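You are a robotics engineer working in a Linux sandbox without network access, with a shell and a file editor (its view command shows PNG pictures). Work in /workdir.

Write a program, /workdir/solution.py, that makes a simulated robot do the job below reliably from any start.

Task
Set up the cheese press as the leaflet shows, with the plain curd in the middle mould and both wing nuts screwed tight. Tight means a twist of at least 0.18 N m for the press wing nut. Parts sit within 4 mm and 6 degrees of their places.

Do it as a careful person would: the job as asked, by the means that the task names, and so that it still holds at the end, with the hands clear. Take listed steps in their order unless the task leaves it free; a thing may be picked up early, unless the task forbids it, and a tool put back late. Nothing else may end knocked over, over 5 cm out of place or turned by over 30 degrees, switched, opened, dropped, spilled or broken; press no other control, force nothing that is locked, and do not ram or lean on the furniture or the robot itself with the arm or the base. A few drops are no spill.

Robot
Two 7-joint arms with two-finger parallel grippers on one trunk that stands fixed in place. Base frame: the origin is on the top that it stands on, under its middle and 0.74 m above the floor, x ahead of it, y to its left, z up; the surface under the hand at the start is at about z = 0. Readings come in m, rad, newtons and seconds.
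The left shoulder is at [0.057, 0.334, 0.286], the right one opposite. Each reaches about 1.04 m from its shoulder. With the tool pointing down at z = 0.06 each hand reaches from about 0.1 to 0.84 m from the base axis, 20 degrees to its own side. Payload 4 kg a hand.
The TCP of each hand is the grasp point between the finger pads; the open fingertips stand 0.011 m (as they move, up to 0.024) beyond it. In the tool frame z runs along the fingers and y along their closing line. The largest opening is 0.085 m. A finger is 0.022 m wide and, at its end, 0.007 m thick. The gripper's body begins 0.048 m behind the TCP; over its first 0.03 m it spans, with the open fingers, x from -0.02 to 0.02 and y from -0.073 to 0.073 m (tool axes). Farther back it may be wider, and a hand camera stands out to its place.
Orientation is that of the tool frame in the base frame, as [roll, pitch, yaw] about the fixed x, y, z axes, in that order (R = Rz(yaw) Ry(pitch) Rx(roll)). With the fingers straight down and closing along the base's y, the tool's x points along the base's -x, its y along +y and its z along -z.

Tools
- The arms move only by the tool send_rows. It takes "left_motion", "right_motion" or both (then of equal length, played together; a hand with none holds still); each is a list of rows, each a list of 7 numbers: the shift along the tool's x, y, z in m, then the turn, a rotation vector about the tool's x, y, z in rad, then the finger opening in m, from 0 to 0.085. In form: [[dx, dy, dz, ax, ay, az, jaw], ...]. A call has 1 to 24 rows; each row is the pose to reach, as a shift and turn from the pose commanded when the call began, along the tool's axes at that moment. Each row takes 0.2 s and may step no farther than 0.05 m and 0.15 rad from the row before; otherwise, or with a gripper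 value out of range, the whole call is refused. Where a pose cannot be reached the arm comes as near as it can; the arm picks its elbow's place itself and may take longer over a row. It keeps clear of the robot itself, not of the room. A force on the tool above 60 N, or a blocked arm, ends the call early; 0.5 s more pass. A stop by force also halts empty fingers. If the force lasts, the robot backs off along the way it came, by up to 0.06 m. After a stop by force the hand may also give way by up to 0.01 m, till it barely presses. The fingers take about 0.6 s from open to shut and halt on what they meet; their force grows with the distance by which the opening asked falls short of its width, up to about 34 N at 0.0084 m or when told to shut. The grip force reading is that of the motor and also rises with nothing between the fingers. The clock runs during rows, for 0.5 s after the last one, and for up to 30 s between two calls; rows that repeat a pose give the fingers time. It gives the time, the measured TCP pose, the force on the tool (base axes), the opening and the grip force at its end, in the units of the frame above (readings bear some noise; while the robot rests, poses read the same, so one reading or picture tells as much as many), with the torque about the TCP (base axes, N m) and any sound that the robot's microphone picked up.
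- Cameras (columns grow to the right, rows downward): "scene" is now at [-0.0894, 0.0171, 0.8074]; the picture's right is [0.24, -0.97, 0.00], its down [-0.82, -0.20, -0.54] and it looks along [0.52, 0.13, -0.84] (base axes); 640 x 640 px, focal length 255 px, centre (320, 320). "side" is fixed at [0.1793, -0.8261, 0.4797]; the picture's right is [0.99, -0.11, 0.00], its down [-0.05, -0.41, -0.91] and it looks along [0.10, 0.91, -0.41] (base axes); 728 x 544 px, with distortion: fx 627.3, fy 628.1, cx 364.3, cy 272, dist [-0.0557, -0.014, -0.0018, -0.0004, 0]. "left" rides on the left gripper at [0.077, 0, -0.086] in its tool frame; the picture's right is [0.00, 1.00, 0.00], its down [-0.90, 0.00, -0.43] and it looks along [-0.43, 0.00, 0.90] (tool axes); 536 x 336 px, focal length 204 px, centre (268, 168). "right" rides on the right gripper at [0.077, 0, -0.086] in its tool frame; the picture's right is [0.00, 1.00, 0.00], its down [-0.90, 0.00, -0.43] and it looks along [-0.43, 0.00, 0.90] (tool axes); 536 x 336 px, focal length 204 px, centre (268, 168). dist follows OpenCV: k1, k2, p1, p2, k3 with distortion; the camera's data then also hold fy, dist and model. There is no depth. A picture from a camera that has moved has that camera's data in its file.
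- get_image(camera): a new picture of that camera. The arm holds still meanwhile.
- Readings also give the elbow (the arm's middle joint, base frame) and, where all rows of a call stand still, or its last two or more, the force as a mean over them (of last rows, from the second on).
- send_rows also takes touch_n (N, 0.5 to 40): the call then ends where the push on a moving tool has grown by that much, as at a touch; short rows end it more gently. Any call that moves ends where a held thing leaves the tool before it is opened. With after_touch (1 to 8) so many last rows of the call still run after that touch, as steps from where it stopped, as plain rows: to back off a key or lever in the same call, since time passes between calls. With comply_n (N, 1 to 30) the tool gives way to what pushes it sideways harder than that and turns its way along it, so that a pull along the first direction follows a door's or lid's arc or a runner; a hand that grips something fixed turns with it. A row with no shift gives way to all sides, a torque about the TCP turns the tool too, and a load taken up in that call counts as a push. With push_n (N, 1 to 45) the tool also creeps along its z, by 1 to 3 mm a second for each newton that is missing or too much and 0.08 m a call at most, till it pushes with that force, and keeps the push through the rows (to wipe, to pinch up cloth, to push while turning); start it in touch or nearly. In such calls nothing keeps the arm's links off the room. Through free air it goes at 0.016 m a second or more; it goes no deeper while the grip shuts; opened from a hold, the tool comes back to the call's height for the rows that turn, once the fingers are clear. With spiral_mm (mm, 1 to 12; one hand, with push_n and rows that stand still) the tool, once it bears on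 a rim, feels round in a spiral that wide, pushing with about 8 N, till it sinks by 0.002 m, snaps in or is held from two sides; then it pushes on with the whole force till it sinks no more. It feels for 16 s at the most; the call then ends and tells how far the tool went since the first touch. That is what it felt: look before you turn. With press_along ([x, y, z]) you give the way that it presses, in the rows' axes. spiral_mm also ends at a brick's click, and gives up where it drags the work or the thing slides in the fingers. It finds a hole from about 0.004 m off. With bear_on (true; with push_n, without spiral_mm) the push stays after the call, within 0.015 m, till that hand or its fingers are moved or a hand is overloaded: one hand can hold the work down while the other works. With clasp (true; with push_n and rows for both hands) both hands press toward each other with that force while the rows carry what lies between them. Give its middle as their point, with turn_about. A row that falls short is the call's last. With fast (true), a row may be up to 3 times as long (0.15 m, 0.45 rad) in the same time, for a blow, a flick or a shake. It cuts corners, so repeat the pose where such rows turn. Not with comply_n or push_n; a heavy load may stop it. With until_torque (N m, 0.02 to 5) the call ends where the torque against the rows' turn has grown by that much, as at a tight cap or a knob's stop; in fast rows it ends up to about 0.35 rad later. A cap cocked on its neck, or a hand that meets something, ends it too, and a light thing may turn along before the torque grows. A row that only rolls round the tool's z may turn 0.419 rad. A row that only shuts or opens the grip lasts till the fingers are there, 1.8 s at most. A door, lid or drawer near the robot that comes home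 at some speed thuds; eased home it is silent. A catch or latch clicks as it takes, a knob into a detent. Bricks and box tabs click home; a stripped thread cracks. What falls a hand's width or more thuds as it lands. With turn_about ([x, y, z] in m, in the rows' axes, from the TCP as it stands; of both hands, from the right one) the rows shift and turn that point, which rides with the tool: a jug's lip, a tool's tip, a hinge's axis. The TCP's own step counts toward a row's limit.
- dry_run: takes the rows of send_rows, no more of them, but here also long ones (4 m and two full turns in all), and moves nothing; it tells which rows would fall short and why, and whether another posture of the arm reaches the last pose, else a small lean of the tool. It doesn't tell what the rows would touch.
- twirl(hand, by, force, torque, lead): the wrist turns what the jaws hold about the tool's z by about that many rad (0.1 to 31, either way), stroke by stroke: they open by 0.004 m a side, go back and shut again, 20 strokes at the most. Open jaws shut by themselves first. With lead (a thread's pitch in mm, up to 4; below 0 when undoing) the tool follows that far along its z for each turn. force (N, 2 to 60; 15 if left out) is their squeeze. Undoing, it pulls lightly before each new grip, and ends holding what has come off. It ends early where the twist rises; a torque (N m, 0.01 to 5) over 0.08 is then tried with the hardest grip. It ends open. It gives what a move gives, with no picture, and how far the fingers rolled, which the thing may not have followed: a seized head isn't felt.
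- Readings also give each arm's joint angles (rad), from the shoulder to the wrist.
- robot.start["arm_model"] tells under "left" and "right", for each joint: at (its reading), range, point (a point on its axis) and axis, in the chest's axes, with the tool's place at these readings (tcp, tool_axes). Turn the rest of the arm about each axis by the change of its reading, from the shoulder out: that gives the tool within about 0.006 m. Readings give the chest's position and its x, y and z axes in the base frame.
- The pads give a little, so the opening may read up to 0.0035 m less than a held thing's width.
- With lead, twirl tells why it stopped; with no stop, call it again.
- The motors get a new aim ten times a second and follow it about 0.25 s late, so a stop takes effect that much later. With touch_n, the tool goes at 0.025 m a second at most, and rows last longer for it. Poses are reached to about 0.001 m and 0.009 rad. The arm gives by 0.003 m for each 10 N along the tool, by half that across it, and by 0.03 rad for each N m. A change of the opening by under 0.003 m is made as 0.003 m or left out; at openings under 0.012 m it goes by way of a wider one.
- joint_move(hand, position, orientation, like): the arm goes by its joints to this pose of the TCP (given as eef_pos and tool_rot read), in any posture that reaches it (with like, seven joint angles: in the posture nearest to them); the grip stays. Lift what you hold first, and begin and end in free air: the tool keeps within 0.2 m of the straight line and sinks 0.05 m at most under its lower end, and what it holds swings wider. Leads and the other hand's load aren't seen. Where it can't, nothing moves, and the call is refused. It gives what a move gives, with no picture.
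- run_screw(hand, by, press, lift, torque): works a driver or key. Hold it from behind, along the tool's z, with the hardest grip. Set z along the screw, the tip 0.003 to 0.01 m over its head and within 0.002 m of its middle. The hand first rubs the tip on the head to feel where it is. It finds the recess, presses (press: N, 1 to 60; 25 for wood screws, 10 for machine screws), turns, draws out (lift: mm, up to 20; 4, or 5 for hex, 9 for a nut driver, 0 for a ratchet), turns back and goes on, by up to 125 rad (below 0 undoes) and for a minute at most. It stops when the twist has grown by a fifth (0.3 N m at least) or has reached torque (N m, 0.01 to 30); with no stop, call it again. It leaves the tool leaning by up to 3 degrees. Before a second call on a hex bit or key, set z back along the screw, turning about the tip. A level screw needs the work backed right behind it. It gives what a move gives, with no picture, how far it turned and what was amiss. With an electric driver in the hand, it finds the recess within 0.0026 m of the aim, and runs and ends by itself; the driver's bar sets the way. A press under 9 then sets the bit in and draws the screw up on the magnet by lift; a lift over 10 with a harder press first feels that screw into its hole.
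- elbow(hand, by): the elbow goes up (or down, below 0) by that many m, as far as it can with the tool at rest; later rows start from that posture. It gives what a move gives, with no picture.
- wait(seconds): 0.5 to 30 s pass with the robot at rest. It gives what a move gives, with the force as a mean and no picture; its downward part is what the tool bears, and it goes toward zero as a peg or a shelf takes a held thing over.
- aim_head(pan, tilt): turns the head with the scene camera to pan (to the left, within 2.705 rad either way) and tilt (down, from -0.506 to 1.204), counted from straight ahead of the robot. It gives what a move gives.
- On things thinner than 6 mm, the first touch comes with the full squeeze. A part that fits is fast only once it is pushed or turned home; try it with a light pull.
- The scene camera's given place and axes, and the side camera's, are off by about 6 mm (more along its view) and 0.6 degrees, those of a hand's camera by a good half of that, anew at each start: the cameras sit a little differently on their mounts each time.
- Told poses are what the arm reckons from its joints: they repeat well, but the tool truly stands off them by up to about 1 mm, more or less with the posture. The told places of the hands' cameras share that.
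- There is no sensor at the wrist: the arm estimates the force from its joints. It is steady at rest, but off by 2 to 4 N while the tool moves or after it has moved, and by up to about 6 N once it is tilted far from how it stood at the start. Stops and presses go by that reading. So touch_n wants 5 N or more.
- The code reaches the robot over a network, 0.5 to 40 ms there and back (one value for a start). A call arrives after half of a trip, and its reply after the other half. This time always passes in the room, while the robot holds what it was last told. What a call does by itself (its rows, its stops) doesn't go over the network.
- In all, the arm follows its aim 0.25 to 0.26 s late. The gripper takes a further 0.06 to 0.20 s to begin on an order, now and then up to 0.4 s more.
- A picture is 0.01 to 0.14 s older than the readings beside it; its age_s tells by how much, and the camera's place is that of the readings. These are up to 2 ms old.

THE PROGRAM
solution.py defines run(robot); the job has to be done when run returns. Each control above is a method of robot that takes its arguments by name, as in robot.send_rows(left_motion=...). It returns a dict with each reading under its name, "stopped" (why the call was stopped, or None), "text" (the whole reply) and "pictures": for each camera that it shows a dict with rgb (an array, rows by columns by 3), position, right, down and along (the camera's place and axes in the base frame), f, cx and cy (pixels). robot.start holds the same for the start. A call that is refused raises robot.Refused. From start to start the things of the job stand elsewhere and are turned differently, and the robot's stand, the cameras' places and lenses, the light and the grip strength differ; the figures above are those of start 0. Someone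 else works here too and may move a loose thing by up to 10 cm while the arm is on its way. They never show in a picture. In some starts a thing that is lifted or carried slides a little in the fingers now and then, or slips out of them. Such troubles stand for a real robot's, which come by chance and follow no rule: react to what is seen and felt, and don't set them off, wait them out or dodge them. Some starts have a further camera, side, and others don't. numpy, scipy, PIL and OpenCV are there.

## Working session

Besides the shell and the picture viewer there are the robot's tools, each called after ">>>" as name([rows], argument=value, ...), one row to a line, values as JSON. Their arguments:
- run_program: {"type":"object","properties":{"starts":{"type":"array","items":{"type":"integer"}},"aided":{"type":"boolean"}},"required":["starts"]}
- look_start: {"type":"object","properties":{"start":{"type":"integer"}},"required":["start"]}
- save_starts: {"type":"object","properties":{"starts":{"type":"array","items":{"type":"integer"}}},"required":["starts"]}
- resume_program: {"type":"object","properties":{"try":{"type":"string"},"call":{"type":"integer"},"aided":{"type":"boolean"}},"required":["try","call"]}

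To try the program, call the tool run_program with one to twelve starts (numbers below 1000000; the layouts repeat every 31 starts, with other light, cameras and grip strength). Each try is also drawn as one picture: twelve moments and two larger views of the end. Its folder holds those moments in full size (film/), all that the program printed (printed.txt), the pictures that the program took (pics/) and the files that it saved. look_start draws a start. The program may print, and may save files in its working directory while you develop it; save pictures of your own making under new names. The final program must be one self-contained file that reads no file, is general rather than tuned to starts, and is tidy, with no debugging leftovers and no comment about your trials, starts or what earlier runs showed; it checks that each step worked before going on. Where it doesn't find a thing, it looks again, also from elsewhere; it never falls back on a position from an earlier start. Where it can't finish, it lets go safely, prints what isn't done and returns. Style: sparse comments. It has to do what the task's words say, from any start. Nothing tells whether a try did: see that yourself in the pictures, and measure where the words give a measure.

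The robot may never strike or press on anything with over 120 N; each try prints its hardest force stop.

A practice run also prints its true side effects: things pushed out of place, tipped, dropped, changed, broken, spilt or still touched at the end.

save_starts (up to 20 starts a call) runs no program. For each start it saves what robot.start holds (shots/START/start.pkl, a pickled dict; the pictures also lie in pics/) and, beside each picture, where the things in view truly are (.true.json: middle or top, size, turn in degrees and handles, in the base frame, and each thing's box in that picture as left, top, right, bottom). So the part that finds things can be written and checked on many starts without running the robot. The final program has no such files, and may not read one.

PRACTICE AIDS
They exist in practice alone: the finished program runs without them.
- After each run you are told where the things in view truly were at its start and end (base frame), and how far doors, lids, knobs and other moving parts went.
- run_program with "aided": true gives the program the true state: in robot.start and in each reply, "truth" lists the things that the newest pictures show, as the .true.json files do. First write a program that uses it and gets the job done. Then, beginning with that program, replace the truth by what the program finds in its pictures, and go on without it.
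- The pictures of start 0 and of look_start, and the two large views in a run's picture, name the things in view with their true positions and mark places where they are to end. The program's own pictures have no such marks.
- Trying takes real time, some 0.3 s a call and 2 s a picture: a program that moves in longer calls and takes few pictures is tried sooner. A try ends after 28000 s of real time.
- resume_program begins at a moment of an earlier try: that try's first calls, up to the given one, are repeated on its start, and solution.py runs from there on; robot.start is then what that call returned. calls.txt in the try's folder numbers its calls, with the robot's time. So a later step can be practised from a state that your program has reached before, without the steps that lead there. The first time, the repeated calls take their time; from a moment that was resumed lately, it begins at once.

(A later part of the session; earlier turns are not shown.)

```bash
cd /workdir; ls; ls dev; wc -l dev/p*.py; cat sh; cat lg; cat tr; cat mk
```

```text
__pycache__
dev
dev_031
dev_034
lg
mk
pics
py
runs
sh
shots
solution.py
start0
summ.py
tr
ba.py
bench0.py
bench1.py
cal.py
cal8.py
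col.py
det.py
dims.py
ed.py
fing.py
fol.py
ik.py
job0.py
kin.py
lib.py
lib0.py
meas.py
p15_grip.py
p1_geom.py
p2_vision.py
p3_parts.py
p4_find.py
p5_arm.py
p6_job.py
raw.py
show.py
v.py
x_curd.py
x_dev.py
x_drop.py
x_elbow.py
x_fric.py
x_jam.py
x_jaw.py
x_nut.py
x_shift.py
x_survey.py
x_survey2.py
   39 dev/p15_grip.py
  200 dev/p1_geom.py
  175 dev/p2_vision.py
   92 dev/p3_parts.py
  256 dev/p4_find.py
  228 dev/p5_arm.py
  879 dev/p6_job.py
 1869 total
#!/bin/bash
# sh start from [n]
./lg $1 "$2" 400 400 | grep -vE "steady|there [0-9]|settle|stock|in hand|  seat " | sed -E 's/; the commanded pose is now the measured one//; s/\[\(0\.0.*//; s/np.float64//g; s/array//g; s/hand would fall short: row [0-9, ]*//; s/; another posture.*//; s/ +/ /g' | head -${3:-40} | cut -c1-135
#!/bin/bash
# lg start [from-pattern] [lines] [width]
f=$(ls -d /workdir/runs/*_start$1 | tail -1)/log.txt
sed -n "/${2:-== }/,\$p" $f | head -${3:-200} | cut -c1-${4:-170}
#!/bin/bash
# tr RUN starts: troubles
r=$1; shift
for s in "$@"; do echo "--- $s"; grep -E "TROUBLE|SOUND|short|caught|spiral|pressed|dry |Error" runs/${r}_start$s/log.txt | sed -E 's/\[\(0.*//; s/stopped in //; s/; the commanded.*//' | cut -c1-130; done
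#!/bin/bash
# mk [extra files]; env R=run/stateN.pkl resumes
cd /workdir; files=$(python -c "
import glob,os
print(' '.join(sorted(glob.glob('dev/p[0-9]*.py'),key=lambda f:float('0.'+os.path.basename(f)[1:].split('_')[0]))))")
cat $files "$@" > solution.py; [ -n "$R" ] && sed -i "s|^RESUME = None|RESUME = '$R'|" solution.py; python -m py_compile solution.py && wc -l solution.py
```

```bash
cd /workdir; cat dev/p6_job.py
```

```text
# ---------------------------------------------------------------- the job

CRUISE, STEEP = 0.235, 37 * DEG
LOOKOUTS = [(0.46, 0.36, 15), (0.46, 0.11, 15), (0.26, 0.08, 30), (0.28, 0.30, 30)]
MORE_LOOKOUTS = [(0.17, 0.12, 35), (0.36, 0.2, 20), (0.5, 0.25, 10), (0.4, 0.5, 20), (0.24, 0.52, 30), (0.38, -0.03, 20)]
SPINS = np.arange(24) * 15 * DEG
NUT_SEAT, PITCH, PUSH = 151.5, 1.5 * MM, 0.025

# The leaflet's steps: the part, the number of the earlier part that carries it (0 is the foot), and in that one's frame
# the place along it, the height of the seat and the height at which the two begin to engage (mm).
STEPS = ([(PAN, 0, 0, FOOT_TOP, ROD_TOP), (PLATE, 1, 0, 4, 11)]
         + [(MOULD, 2, x, 12, 16) for x in (BOSS_X, 0, -BOSS_X)]
         + [(CHILLI, 3, 0, 4, 43), (PLAIN, 4, 0, 4, 43), (HERB, 5, 0, 4, 43)]
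         + [(FOLLOWER, mould, 0, 30, 43) for mould in (3, 4, 5)]
         + [(kind, 0, x, z, ROD_TOP) for kind, z in ((WOOD_BAR, 101.5), (SPRING, 115.5), (RED_BAR, 139.5), (WASHER, 147.5), (NUT, NUT_SEAT))
            for x in ((0,) if kind.long else (ROD_X, -ROD_X))])


def grasp(kind, hold, spin):
    """The tool's pose in the frame of the part."""
    lean, height, aside = hold
    R = down(spin, lean * DEG)
    tips = Z * (height + 11 * abs(np.sin(lean * DEG))) * MM - turn(spin * Z) @ X * aside * MM
    return Pose(tips - tip(HOLDS[kind][0] * MM) * R[:, 2], R)


def opening(width):
    return min(OPEN, width + (0.006 if width < 0.018 else 0.014))


def spins(kind):
    return SPINS if kind.round else (0, np.pi)


def upright_tool(place, tips, yaw, jaw):
    return Pose(np.r_[place[:2], tips + tip(jaw)], down(yaw))


def aloft(tool, height=CRUISE):
    """The pose over the tool; a great lean is cut to one that the wrist allows on any heading."""
    lean = np.pi - tool.tilt
    if lean > STEEP:
        tool = tool.turned(turn_of(turn_onto(tool.R[:, 2], -Z)) * (1 - 20 * DEG / lean))
    return tool + Z * max(0, height - tool.p[2])


def right_way_up(thing):
    if thing.kind.two_way and thing.pose.R[2, 2] < 0:
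        thing.pose = thing.pose * Pose(Z * thing.kind.height, turn(np.pi * X))
    return thing


class Seat:
    """Where a part belongs: on a base thing, at x and z (mm) in its frame; it begins to engage at the height mouth."""

    def __init__(self, kind, base, x, z, mouth):
        self.kind, self.base, self.offset, self.depth = kind, base, np.array([x, 0, z]) * MM, (mouth - z) * MM
        self.on_rod = base.kind is FOOT

    def pose(self, base=None):
        base = base or self.base.pose
        return Pose(base(self.offset), turn(base.yaw * Z))


class Job:
    def __init__(self, robot):
        self.arms = [Arm(robot, 'left'), Arm(robot, 'right')]
        self.loose, self.fitted, self.failed, self.turners = [], [], [], []
        self.room = self.foot = self.lost = self.upset = None
        self.regrips = 0

    # ------------------------------------------------------------ getting about

    def clearance(self, points, but=()):
        return min(0.03, self.room.distance(points), *(t.distance(points) for t in self.loose + self.fitted if t not in but))

    def screens(self, thing):
        return [(t.shape, t.pose) for t in self.loose + self.fitted
                if t is not thing and t.distance(thing.pose(thing.shape.corners)) < 0.029]

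    def single_out(self, thing, view):
        return view.apart_from(t for t in self.loose + self.fitted if t is not thing and t.kind not in SMALL_STEEL)

    def outline(self, arm, tool, jaw=None):
        points = gripper_points(round(max(arm.width, jaw or 0), 2))
        if arm.held:
            points = np.vstack([points] + [arm.grip(part[0]) for part in arm.held.shape.fixed])
        return tool(points)

    def make_way(self, arm):
        for other in self.arms:
            if other.wound_up and not other.held or other is not arm and np.linalg.norm(other.tool.p - other.home.p) > 0.05:
                self.park(other)

    def travel(self, arm, target, jaw=None):
        self.make_way(arm)
        self.cross(arm, target, jaw)

    def park(self, arm):
        if arm.wound_up:
            with contextlib.suppress(Trouble):
                arm.rise(max(0.01, 0.3 - arm.tool.p[2]))
            if arm.tool.p[2] > 0.24:
                arm.unwind(arm.home)
        self.cross(arm, arm.home, OPEN)
        if arm.wound_up:
            arm.unwind(arm.home)

    def cross(self, arm, target, jaw):
        if np.linalg.norm(arm.aim.R - target.R) > 0.3:
            for tool in (arm.aim, target):
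                if np.pi - tool.tilt > STEEP:
                    self.hop(arm, aloft(tool, 0.12), jaw)
        self.hop(arm, target, jaw)

    def hop(self, arm, target, jaw):
        """Up, across and down, no higher than the things on the way call for."""
        start, points = arm.aim, self.outline(arm, Pose(), jaw)
        shares = np.linspace(0, 1, 8 + int(np.linalg.norm(target.p - start.p) / 0.015))
        for floor in np.arange(0.062, 0.21, 0.012) if self.room else [0.2]:
            a, b = (p + Z * max(0, floor - p(points)[:, 2].min()) for p in (start, target))
            laps = arm.laps(a, b, arm.joints[6]) if len(shares) > 14 or np.linalg.norm(a.R - b.R) > 0.5 else 0
            gaps = [self.clearance(p(points), [arm.held]) for p in between(a, b, shares, laps)] if self.room else [0]
            if min(gaps) > max(0.005, min(0.014, gaps[0] - 0.002, gaps[-1] - 0.002)):
                break
        if a.p[2] > start.p[2] + 0.002:
            arm.rise(a.p[2] - start.p[2])
        arm.go(b, jaw, laps=laps)
        if b.p[2] > target.p[2] + 0.002:
            arm.go(target)

    # ------------------------------------------------------------ looking round

    def look_from(self, arm, lookouts):
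        views = []
        for x, y, lean in lookouts:
            R = down(0, lean * DEG)
            self.travel(arm, Pose(np.array([x, y * arm.side, 0.345]) - R @ CAMERA.p, R), OPEN)
            views.append(arm.look())
        return views

    def look_closely(self, arm, tool, top, end_above=True):
        """Pictures from above the tool pose and from beside that place."""
        above = tool + Z * (max(0.068, top + 0.03) - tool(pad(OPEN, 1).corners)[:, 2].min())
        ahead, left = unit(-tool.R[:, 0] * (1, 1, 0)), unit(tool.R[:, 1] * (1, 1, 0))
        aside = max((above + 0.02 * Z + a * ahead + b * left for a in (0.045, 0, -0.03) for b in (0.045, -0.045)),
                    key=lambda p: min(self.clearance(p(gripper_points(OPEN))), 0.012) + min(arm.ease(p), 0.2) / 10)
        views = []
        for pose in (aside, above) if end_above else (above, aside):
            with contextlib.suppress(Short) if pose is aside else contextlib.nullcontext():
                self.travel(arm, pose, OPEN)
            views.append(arm.look())
        return views

    def begin(self):
        for arm in self.arms:
            x, y, z = arm.tool.p
            arm.go(Pose((min(x, 0.4), y, max(z, 0.34)), arm.tool.R), OPEN)
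        for arm in self.arms:
            arm.unwind(arm.home)
        views = []
        for arm in self.arms:
            own = []
            for lookouts in (LOOKOUTS, MORE_LOOKOUTS):
                own += self.look_from(arm, lookouts)
                arm.white = board_white(own)
                for view in own:
                    view.set_white(arm.white)
                found = detect([FOOT], own, [], Room(own))
                if found:
                    break
            else:
                raise Trouble('the foot of the press is not in sight')
            foot = found[0].pose
            for back, yaw in ((0.05, 90), (0.09, 180)):
                self.travel(arm, Pose((foot.p[0] - back, foot.p[1], CRUISE), down(arm.side * yaw * DEG)), OPEN)
                own.append(arm.look())
            arm.mount = calibrate(own, foot)
            note(arm.name, 'mount', (arm.mount.p - CAMERA.p) / MM, turn_of(arm.mount.R @ CAMERA.R.T) / DEG, 'white', arm.white)  #D
            for view in own:
                view.set_mount(arm.mount)
            views += own
        self.room = Room(views)
        self.foot = locate([FOOT], foot.p, foot.yaw, views, self.room, 15)
        level = Pose(np.r_[self.foot.pose.p[:2], BOARD_TOP], turn(self.foot.pose.yaw % np.pi * Z))
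        self.foot.pose = fit(FOOT.shape, level, views, (1, 1, 0.01), (0.001, 0.001, 1))
        self.fitted, self.room.foot = [self.foot], self.foot
        self.take_stock(views)
        checkpoint(self)  #D

    def take_stock(self, views):
        kinds = [t.kind for t in self.loose + self.fitted]
        wanted = [kind for kind in KINDS for _ in range(kind.count - kinds.count(kind))]
        if set(wanted) & set(SMALL_STEEL):
            wanted += SMALL_STEEL
        self.loose += [right_way_up(t) for t in detect(wanted, views, self.loose + self.fitted, self.room)]
        note('stock', [(t.kind.name[:7], *(t.middle / MM).round().astype(int).tolist(), round(t.pose.tilt / DEG), round(float(t.score), 2)) for t in self.loose])  #D
        snap('survey', views, [(t.shape, t.pose) for t in self.loose])  #D

    def find_foot(self, views):
        """Measures the foot anew; if it has been moved, what is fitted has moved with it."""
        old, screens = self.foot.pose, [(t.shape, t.pose) for t in self.fitted[1:]]
        poses = [old.turned(a * DEG * Z) for a in np.arange(-8, 8.1, 0.8)]
        new = search(FOOT.shape, poses, views, lattice(15, 1.5), 1, screens)[0][1]
        new = fit(FOOT.shape, new, views, (1, 1, 0.01), (0.001, 0.001, 1), screens=screens)
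        a, b = (scores(FOOT.shape, pose, views, lattice(1.4, 0.7), 0, screens, most=300).max() for pose in (old, new))
        note('  foot %.2f %.2f' % (a, b), (new.p - old.p) / MM, '%.2f' % (wrap(new.yaw - old.yaw) / DEG))  #D
        snap('foot', views, [(FOOT.shape, new)])  #D
        if b > a + 0.08:
            for thing in self.fitted:
                thing.pose = new * old.inv * thing.pose

    def lose(self, thing):
        self.loose.remove(thing)
        self.lost = thing

    def review(self, arm):
        """After a mishap: sees whether the press has moved, and looks for a lost part round the place where it was last."""
        lost, views, self.lost, self.upset = self.lost, [], None, None
        if lost:
            tool = aloft(arm.aim)
            with contextlib.suppress(Short):
                views = self.look_closely(arm, tool + (lost.middle - tool.p) * (1, 1, 0), min(0.17, lost.middle[2]))
        x, y, _ = self.foot.pose.p
        over_press = self.look_from(arm, [(x - 0.06, (y + aside) * arm.side, 15) for aside in (0.07, -0.07)])
        self.find_foot(over_press)
        if lost:
            self.loose += [right_way_up(t) for t in retrace(lost, views + over_press, self.loose + self.fitted, self.room)]
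            note('  retraced', [(t.kind.name, t.middle / MM, round(t.pose.tilt / DEG), round(t.pose.yaw / DEG), round(t.score, 2)) for t in self.loose[-1:]])  #D
            snap('retrace', views + over_press, [(t.shape, t.pose) for t in self.loose[-1:]])  #D

    def candidates(self, kind):
        """From afar a spring and a wing nut may be taken for each other."""
        return [t for t in self.loose if t.kind is kind or t.kind in lookalikes(kind) and not t.inspected]

    def choose(self, seat):
        """The part to take next; while there is none, it looks the table over afresh and from more places."""
        kind, views = seat.kind, []
        for lookouts in (LOOKOUTS, MORE_LOOKOUTS):
            if any(t.kind is kind for t in self.loose) or views and self.candidates(kind):
                break
            views += [v for arm in self.arms for v in self.look_from(arm, lookouts)]
            self.loose = [t for t in self.loose if (t.inspected or t.kind not in SMALL_STEEL)
                          and judge(t.kind, t.pose, nearest(views, t.middle), self.screens(t)) > 0.25]
            self.take_stock(views)
        if not self.candidates(kind):
            raise Missing(f'no {kind.name} is in sight')
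        return min(self.candidates(kind), key=lambda t: 2 * (t.kind is not kind) + (t.pose.tilt > FALLEN) + (t.score < 0.36)
                   + np.linalg.norm(t.middle - seat.pose().p) - 1.5 * self.over_press(t.middle))

    def inspect(self, arm, thing, tool):
        """Measures the part anew from above the tool pose that will take it."""
        bottom, top = np.sort(thing.pose(thing.shape.corners)[:, 2])[[0, -1]]
        views, screens = [self.single_out(thing, v) for v in self.look_closely(arm, tool, top)], self.screens(thing)
        floor = 0 if thing.kind.long else self.room.level(thing.middle + 0.025 * Cylinder.ring(8)).min()
        heights = HEIGHTS + max(bottom, floor) - 0.008 if max(bottom, floor) > 0.024 else HEIGHTS[HEIGHTS > floor - MM]
        for reach in (10, 20):
            seen = right_way_up(locate(lookalikes(thing.kind), thing.middle, thing.pose.yaw, views, self.room, reach, screens, heights))
            if seen.score > 0.38:
                break
        note('  seen', seen.kind.name, '%.2f' % seen.score, 'moved', (seen.middle - thing.middle) / MM, 'z %.1f tilt %.1f' % (seen.pose.p[2] / MM, seen.pose.tilt / DEG))  #D
        self.bring_to_rest(seen, views, screens)
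        snap('see ' + seen.kind.name, views, [(seen.shape, seen.pose)])  #D
        seen.pose = min((seen.pose * Pose(R=turn(s * Z)) for s in spins(seen.kind)), key=lambda p: np.linalg.norm(p.R - thing.pose.R))
        seen.inspected, seen.misses, seen.drags = True, thing.misses, thing.drags
        self.loose[self.loose.index(thing)] = seen
        self.check_there(seen, views[-1])
        return seen

    def bring_to_rest(self, thing, views, screens):
        """Refines the pose of a part that is level or has fallen, knowing what it rests on."""
        pose, level = thing.pose, thing.pose.tilt < 2 * DEG
        if level or pose.tilt > FALLEN:
            pose = Pose(pose.p, turn_onto(pose.R[:, 2], Z) @ pose.R) if level else pose
            gap = pose(thing.shape.corners)[:, 2].min() - np.median(self.room.level(pose(thing.shape.core)))
            rests = -(6.5 if thing.kind.long else 4) * MM < gap < (2.5 if level else 4) * MM
            thing.pose = fit(thing.shape, pose + Z * -gap * rests, views, (1, 1, 0.15 if rests else 1),
                             (0.01, 0.01, 2) if level else 1.5, screens=screens)

    def check_there(self, thing, view):
        score = judge(thing.kind, thing.pose, [view], self.screens(thing))
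        note('  there %.2f support %.2f' % (score, support(thing.shape, thing.pose, [view], self.screens(thing))))  #D
        if score < 0.3: snap('there ' + thing.kind.name, [view], [(thing.shape, thing.pose)])  #D
        if score < (max(0.15, 0.4 * thing.score) if thing.kind in (WASHER, *SMALL_STEEL) else max(0.22, 0.5 * thing.score)):
            self.loose.remove(thing)
            raise Trouble(f'the {thing.kind.name} is no longer there')

    # ------------------------------------------------------------ planning
< truncated lines 291-604 >
...ws, screens)],
                  (MM, MM, 0.5 * MM, (0.1 if seat.kind.long else 0.001) * DEG), (3, 2, 1.5, 1.25))
        note('  seat', x[:3] / MM, '%.2f' % (x[3] / DEG), 'support', np.array([support(shape, moved(x), [v], s) for v, s in zip(views, screens)]))  #D
        for v in views: snap('seat ' + seat.kind.name, [v], [(arm.held.shape, v.tool * arm.grip), (shape, moved(x))])  #D
        return seat.pose(moved(x))

    def line_up(self, arm, seat, spun):
        """Looks at the seat and the held part from beside and over it; returns the part's goal."""
        kind, grip, views = seat.kind, arm.grip, []
        hover = seat.pose() * spun * grip.inv + Z * (seat.depth + 0.012)
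        away = unit(-hover.R[:, 0] * (1, 1, 0)) * (0.055 if kind.long else 0.048)
        asides = [hover + turn(a * DEG * Z) @ away + Z * 0.006 for a in ((80, -80) if kind.long else (30, -30, 70, -70, 100, -100))]
        asides = [p for p in asides if arm.ease(p) > 0 and self.clearance(self.outline(arm, p), [arm.held]) > 0.006]
        for pose in asides[:2] + [hover]:
            self.travel(arm, pose + Z * max(0, (pose * grip).p[2] - (pose * arm.grip).p[2]))
            views.append(arm.look())
            self.measure_grip(arm, grip, views)
        return self.sight(arm, seat, views) * spun

    def enter(self, arm, seat, tool, lowest, attempt):
        """Lowers the held part into the seat's mouth; returns whether it went in."""
        marks = arm.grip(np.array([[s * ROD_X * MM * seat.kind.long, 0, 0] for s in (1, -1)]))
        arm.settle(tool + Z * (seat.depth + 0.003), marks, 0.35 * MM)
        if seat.kind is NUT:
            return self.start_thread(arm, tool + Z * seat.depth)
        inside = tool + Z * max(lowest, seat.depth - 0.008)
        for _ in range(2):
            touched = arm.feel(inside, 0.006, 6)
            note('  enter', touched, (arm.tool.p - tool.p) / MM, 'depth %.1f release %.1f' % (seat.depth / MM, lowest / MM), arm.force)  #D
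            if not touched or arm.tool.p[2] - inside.p[2] < 2.5 * MM:
                return True
            if arm.tool.p[2] - tool.p[2] < seat.depth + MM:
                break
        snap('enter ' + seat.kind.name, [arm.look()], [(seat.kind.shape, arm.tool * arm.grip)])  #D
        if attempt > (0 if seat.on_rod else 1) and seat.kind not in CURDS:
            arm.send([arm.aim] * 3, push_n=8, spiral_mm=2.5, press_along=(arm.aim.R.T @ -Z).tolist())
            note('  spiral', (arm.tool.p - tool.p) / MM)  #D
        return arm.tool.p[2] - inside.p[2] < 2.5 * MM

    def lower(self, arm, seat, tool, lowest):
        """Slides the part down to the height lowest over its seat; returns whether it got there."""
        tool = tool + (arm.aim.p - tool.p) * (1, 1, 0) * (np.linalg.norm((arm.aim.p - tool.p)[:2]) > 1.2 * MM)
        step, near = THREAD_END * MM - seat.offset[2], max(lowest, 0.004)
        if seat.on_rod and step > 0 and not arm.feel(tool + Z * (step + 0.003), 0.025, 10):
            arm.wriggle(arm.aim, 0.007, MM)
        for k in range(4):
            if arm.tool.p[2] - tool.p[2] > near + 0.002:
                arm.feel(tool + Z * near, 0.025, 10)
            height = arm.tool.p[2] - tool.p[2]
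            if height > near + 0.002 and seat.kind not in CURDS:
                note('  caught', height / MM, arm.force)  #D
                arm.wriggle(tool + Z * (height + MM), 0.006, (1 + 0.3 * k) * MM)
        if lowest + 0.0015 < arm.tool.p[2] - tool.p[2] < near + 0.003:
            arm.feel(tool + Z * (lowest or -0.003), 0.008, 6)
        note('  down', (arm.tool.p - tool.p) / MM, arm.force)  #D
        return arm.tool.p[2] - tool.p[2] < near + 0.003

    def put(self, arm, seat, spin):
        thing = arm.held
        for attempt in range(3):
            goal = self.line_up(arm, seat, Pose(R=turn(spin * Z)))
            tool = goal * arm.grip.inv
            lowest = self.release_height(tool, arm.width + 0.008)
            if self.enter(arm, seat, tool, lowest, attempt) and (seat.kind is NUT or self.lower(arm, seat, tool, lowest)):
                thing.pose = Pose((arm.tool * arm.grip).p, turn((arm.tool * arm.grip).yaw * Z)) if seat.kind is NUT else goal
                self.let_go(arm)
                return thing
            if seat.on_rod:
                self.draw_out(arm)
            else:
                arm.go(arm.aim + Z * 0.012, step=0.005)
        raise Trouble(f'the {seat.kind.name} does not go in')

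    def press_down(self, arm, seat, place):
        """Pushes a spring or a washer that hangs on its rod down with the fingertips."""
        tool = min((upright_tool(place, seat.pose().p[2] + seat.kind.height, yaw, 0.012) for yaw in SPINS), key=lambda p: -arm.ease(p))
        self.travel(arm, tool + Z * (seat.depth + 0.012), 0.012)
        arm.settle(tool + Z * (seat.depth + 0.008), np.zeros((1, 3)), 0.5 * MM)
        if arm.feel(tool, 0.01, 8) and arm.tool.p[2] > tool.p[2] + 0.003:
            arm.wriggle(arm.aim, 0.003, 1.2 * MM)
            arm.feel(tool, 0.01, 8)
        note('  pressed', (arm.tool.p - tool.p) / MM)  #D
        arm.rise(seat.depth + 0.01)

    def check_seated(self, arm, seat, thing, presses=2):
        """Looks whether the part sits at its pose, and counts it as fitted if so."""
        goal, kind, tool = thing.pose, thing.kind, arm.aim
        arm.rise(0.02)
        views = self.look_closely(arm, tool, max(goal.p[2] + kind.height, seat.pose().p[2] + seat.depth), False)
        screens = [(t.shape, t.pose) for t in self.fitted]
        play = 2 if seat.on_rod else 5
        shifts = np.vstack([lattice(play, 1) + Z * z for z in np.arange(0, MM if kind in CURDS else seat.depth + 0.004, 2 * MM)])
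        merits = scores(thing.shape, goal, views, shifts, 0, screens, most=200) * np.where(shifts[:, 2] > 0, 1, 1.1)
        merits /= 1 + np.sum(shifts[:, :2] ** 2, 1) / 0.02 ** 2
        pose = fit(thing.shape, goal + shifts[merits.argmax()], views, 1, (1, 1, 0.7), (2, 1.5, 1.25), screens)
        thing.score, off = judge(kind, pose, views, screens), pose.p - goal.p
        note('  placed', off / MM, 'yaw %.2f tilt %.1f' % (wrap(pose.yaw - goal.yaw) / DEG, pose.tilt / DEG), 'judge %.2f' % thing.score)  #D
        snap('placed ' + kind.name, views, [(thing.shape, pose)])  #D
        if thing.score > 0.3 and (kind in CURDS or np.all(np.abs(off) < (play + 1.5, play + 1.5, 3.5) * np.array(MM)) and pose.tilt < 5 * DEG):
            yaw = self.foot.pose.yaw + wrap(pose.yaw - self.foot.pose.yaw, np.pi) * kind.long
            thing.pose = Pose(np.r_[(goal if kind in CURDS else pose).p[:2], seat.pose().p[2]], turn(yaw * Z))
            return
        if kind in (SPRING, WASHER) and presses:
            self.press_down(arm, seat, goal.p)
            return self.check_seated(arm, seat, thing, presses - 1)
        if thing.score < 0.3:
            self.lose(thing)
        else:
            thing.pose = pose
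        raise Trouble(f'the {kind.name} does not sit right')

    def recover(self):
        """Puts back what a hand still holds, and lifts the hands off the work."""
        for arm in self.arms:
            if arm.held and not arm.grips():
                arm.held.pose, self.upset = arm.tool * arm.grip, arm
                self.lose(arm.held)
                arm.held = None
            if arm.held:
                if self.over_press((arm.tool * arm.grip).p):
                    self.draw_out(arm)
                self.failed.append((arm, arm.taken_at))
                self.set_down(arm, arm.taken_at)
            elif arm.tool(pad(arm.jaw, 1).corners)[:, 2].min() < 0.2:
                if arm.grips():
                    self.let_go(arm)
                arm.rise(0.04)

    def try_seat(self, seat):
        """One try at filling the seat; returns the part that now sits there, if any."""
        if self.upset:
            self.review(self.upset)
        thing = self.choose(seat)
        if thing.kind is not seat.kind:
            thing.kind, thing.shape, thing.pose = seat.kind, seat.kind.shape, Pose(thing.middle - seat.kind.shape.middle)
        cost, arm, tools, spin = self.plan(thing, seat) if thing.pose.tilt < FALLEN else (np.inf,) * 4
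        if cost > 28 or thing.misses % (2 if thing.kind is NUT else 3) == (1 if thing.kind is NUT else 2):
            return self.shift(thing)
        self.pick(arm, thing, thing.pose.inv * tools[0])
        self.upset = arm
        try:
            thing = self.put(arm, seat, spin)
        except Slip:
            thing, part = arm.held, arm.tool * arm.grip
            if np.linalg.norm((part.p - seat.pose().p)[:2]) > 0.015:
                raise
            thing.pose, arm.held = Pose(seat.pose().p + Z * 0.007, turn(part.yaw * Z)) if seat.kind is NUT else seat.pose(), None
            arm.set_jaw(HOLDS[seat.kind][0] * MM + 0.011)
        if seat.kind is not NUT:
            self.check_seated(arm, seat, thing)
        elif self.find_nut(arm, thing, arm.aim) > 0.2:
            self.turners.append(arm)
        else:
            self.lose(thing)
            raise Trouble('the wing nut is not on its rod')
        self.upset = None
        return thing

    def insist(self, step, what, tries=24):
        while tries > 0:
            tries -= 1
            try:
                result = step()
                if result:
                    return result
            except Trouble as trouble:
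                note('  TROUBLE', trouble, [(a.width, a.squeeze) for a in self.arms])  #D
                tries -= 4 * isinstance(trouble, Missing)
                for _ in range(3):
                    with contextlib.suppress(Trouble):
                        self.recover()
                        break
                if any(arm.held for arm in self.arms):
                    break
        raise Trouble(what)

    # ------------------------------------------------------------ the wing nuts

    def start_thread(self, arm, tool):
        """Turns the held nut on the rod's end; returns whether a light pull shows that the thread has it."""
        arm.feel(tool + Z * -0.005, 0.005, 5)
        note('  on rod', (arm.tool.p - tool.p) / MM, 'tool tilt %.1f nut tilt %.1f' % (180 - arm.tool.tilt / DEG, (arm.tool * arm.grip).tilt / DEG))  #D
        arm.roll(np.clip(2.2 - arm.side * arm.joints[6], 0.2, 3.05), 0.14, (arm.aim * arm.grip).p, push_n=5)
        note('  turned', (arm.tool.p - tool.p) / MM, arm.force, arm.joints[6], arm.width)  #D
        return arm.held_down()

    def find_nut(self, arm, nut, tool):
        """Measures a nut on its rod from above the tool pose; returns how well it was seen."""
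        if arm.tool.p[2] < 0.21:
            arm.rise(0.025)
        views, screens = self.look_closely(arm, tool, nut.pose.p[2] + NUT.height), self.screens(nut)
        poses = [Pose(nut.pose.p, turn((nut.pose.yaw + a * DEG) * Z)) for a in range(-84, 90, 6)]
        shifts = np.vstack([lattice(2, 1) + Z * z * MM for z in (-3, -1.5, 0, 1.5, 3)])
        pose = fit(NUT.shape, search(NUT.shape, poses, views, shifts, 1, screens)[0][1], views, 1, (0.1, 0.1, 4), screens=screens)
        note('  nut', (pose.p - nut.pose.p) / MM, 'z %.1f' % ((pose.p[2] - self.foot.pose.p[2]) / MM), 'yaw %.0f' % (wrap(pose.yaw - nut.pose.yaw) / DEG), 'judge %.2f' % judge(NUT, pose, views, screens))  #D
        snap('nut', views, [(NUT.shape, pose)])  #D
        nut.pose = Pose((pose.p + nut.pose.p) / 2, turn(pose.yaw * Z))
        return judge(NUT, pose, views, screens)

    def screw(self, nut, arm, until=None):
        """Turns a nut by its hub, half a turn at a stroke, down to the height until or else till it is tight."""
        tips = self.foot.pose.p[2] + (NUT_SEAT + 2.5) * MM

        def tool_at(yaw):
            return upright_tool(nut.pose.p, tips, yaw, 0.015)

        def room_to_turn(yaw):
            return np.pi / 2 - arm.side * arm.posture(tool_at(yaw))[6]
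        yaw = min((nut.pose.yaw, nut.pose.yaw + np.pi), key=lambda a: abs(room_to_turn(a) - 2.7))
        self.find_nut(arm, nut, tool_at(yaw))
        yaw += wrap(nut.pose.yaw - yaw, np.pi)
        arm.go(tool_at(yaw) + Z * 0.03, 0.05)
        if arm.blocked(tool_at(yaw)):
            raise Trouble('the fingers met something beside a wing nut')
        free, turned, tight = arm.twist(), 0.0, False
        while not tight and turned < 22 * np.pi and not (until and nut.pose.p[2] < until):
            if room_to_turn(yaw) < 1:
                arm.roll(-np.pi, 0.4)
                yaw += np.pi
            arm.go(tool_at(yaw))
            arm.grasp(0.004)
            if arm.squeeze < 5:
                raise Trouble('a wing nut is not between the fingers')
            angle, tight = arm.stroke(np.clip(room_to_turn(yaw), 1, 4.2), free)
            yaw, turned = yaw - angle, turned + angle
            nut.pose = Pose(nut.pose.p - Z * PITCH * angle / (2 * np.pi), turn(yaw * Z))
            note('    stroke', tight, '%.2f total %.1f w %.1f' % (angle, turned / np.pi, arm.width / MM), (arm.tool.p - tool_at(yaw).p) / MM, arm.force, 'q7 %.2f' % arm.joints[6])  #D
            arm.set_jaw(0.05)
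        arm.rise(0.045)
        if not tight and not until:
            raise Trouble('a wing nut does not get tight')
        return turned + 1e-3

    def tighten(self):
        """Runs the first nut down to its washer, so that the bars stay level, then tightens the two by turns till neither gives."""
        pairs, turns = list(zip(self.fitted[-2:], self.turners)), []
        washer = self.foot.pose.p[2] + (NUT_SEAT + 1.2) * MM
        self.insist(lambda: self.screw(*pairs[0], until=washer), 'the wing nuts are not screwed down', 8)
        for k in range(1, 9):
            turns.append(self.insist(lambda: self.screw(*pairs[k % 2]), 'the wing nuts are not tight', 8))
            if k > 3 and max(turns[-2:]) < 0.9:
                break
        if any(nut.pose.p[2] > washer + 1.5 * MM for nut, _ in pairs):
            raise Trouble('a wing nut binds above its washer')

    def assemble(self):
        for kind, base, *place in STEPS[len(self.fitted) - 1:]:
            seat = Seat(kind, self.fitted[base], *place)
            note('==', kind.name, seat.offset / MM)  #D
            thing = self.insist(lambda: self.try_seat(seat), f'the {kind.name} and the parts after it are not in place')
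            self.loose.remove(thing)
            self.fitted.append(thing)
            checkpoint(self)  #D
        note('== tighten')  #D
        self.tighten()

    def withdraw(self):
        for arm in self.arms:
            try:
                if arm.held:
                    self.let_go(arm)
                if np.linalg.norm(arm.tool.p - arm.home.p) > 0.05:
                    self.cross(arm, arm.home, None)
            except Trouble as trouble:
                print(f'The {arm.name} hand is not withdrawn:', trouble)


def run(robot):
    job = Job(robot)
    try:
        if not restore(job):  #D
         job.begin()
        job.assemble()
    except Trouble as trouble:
        print('Not finished:', trouble)
    job.withdraw()
```

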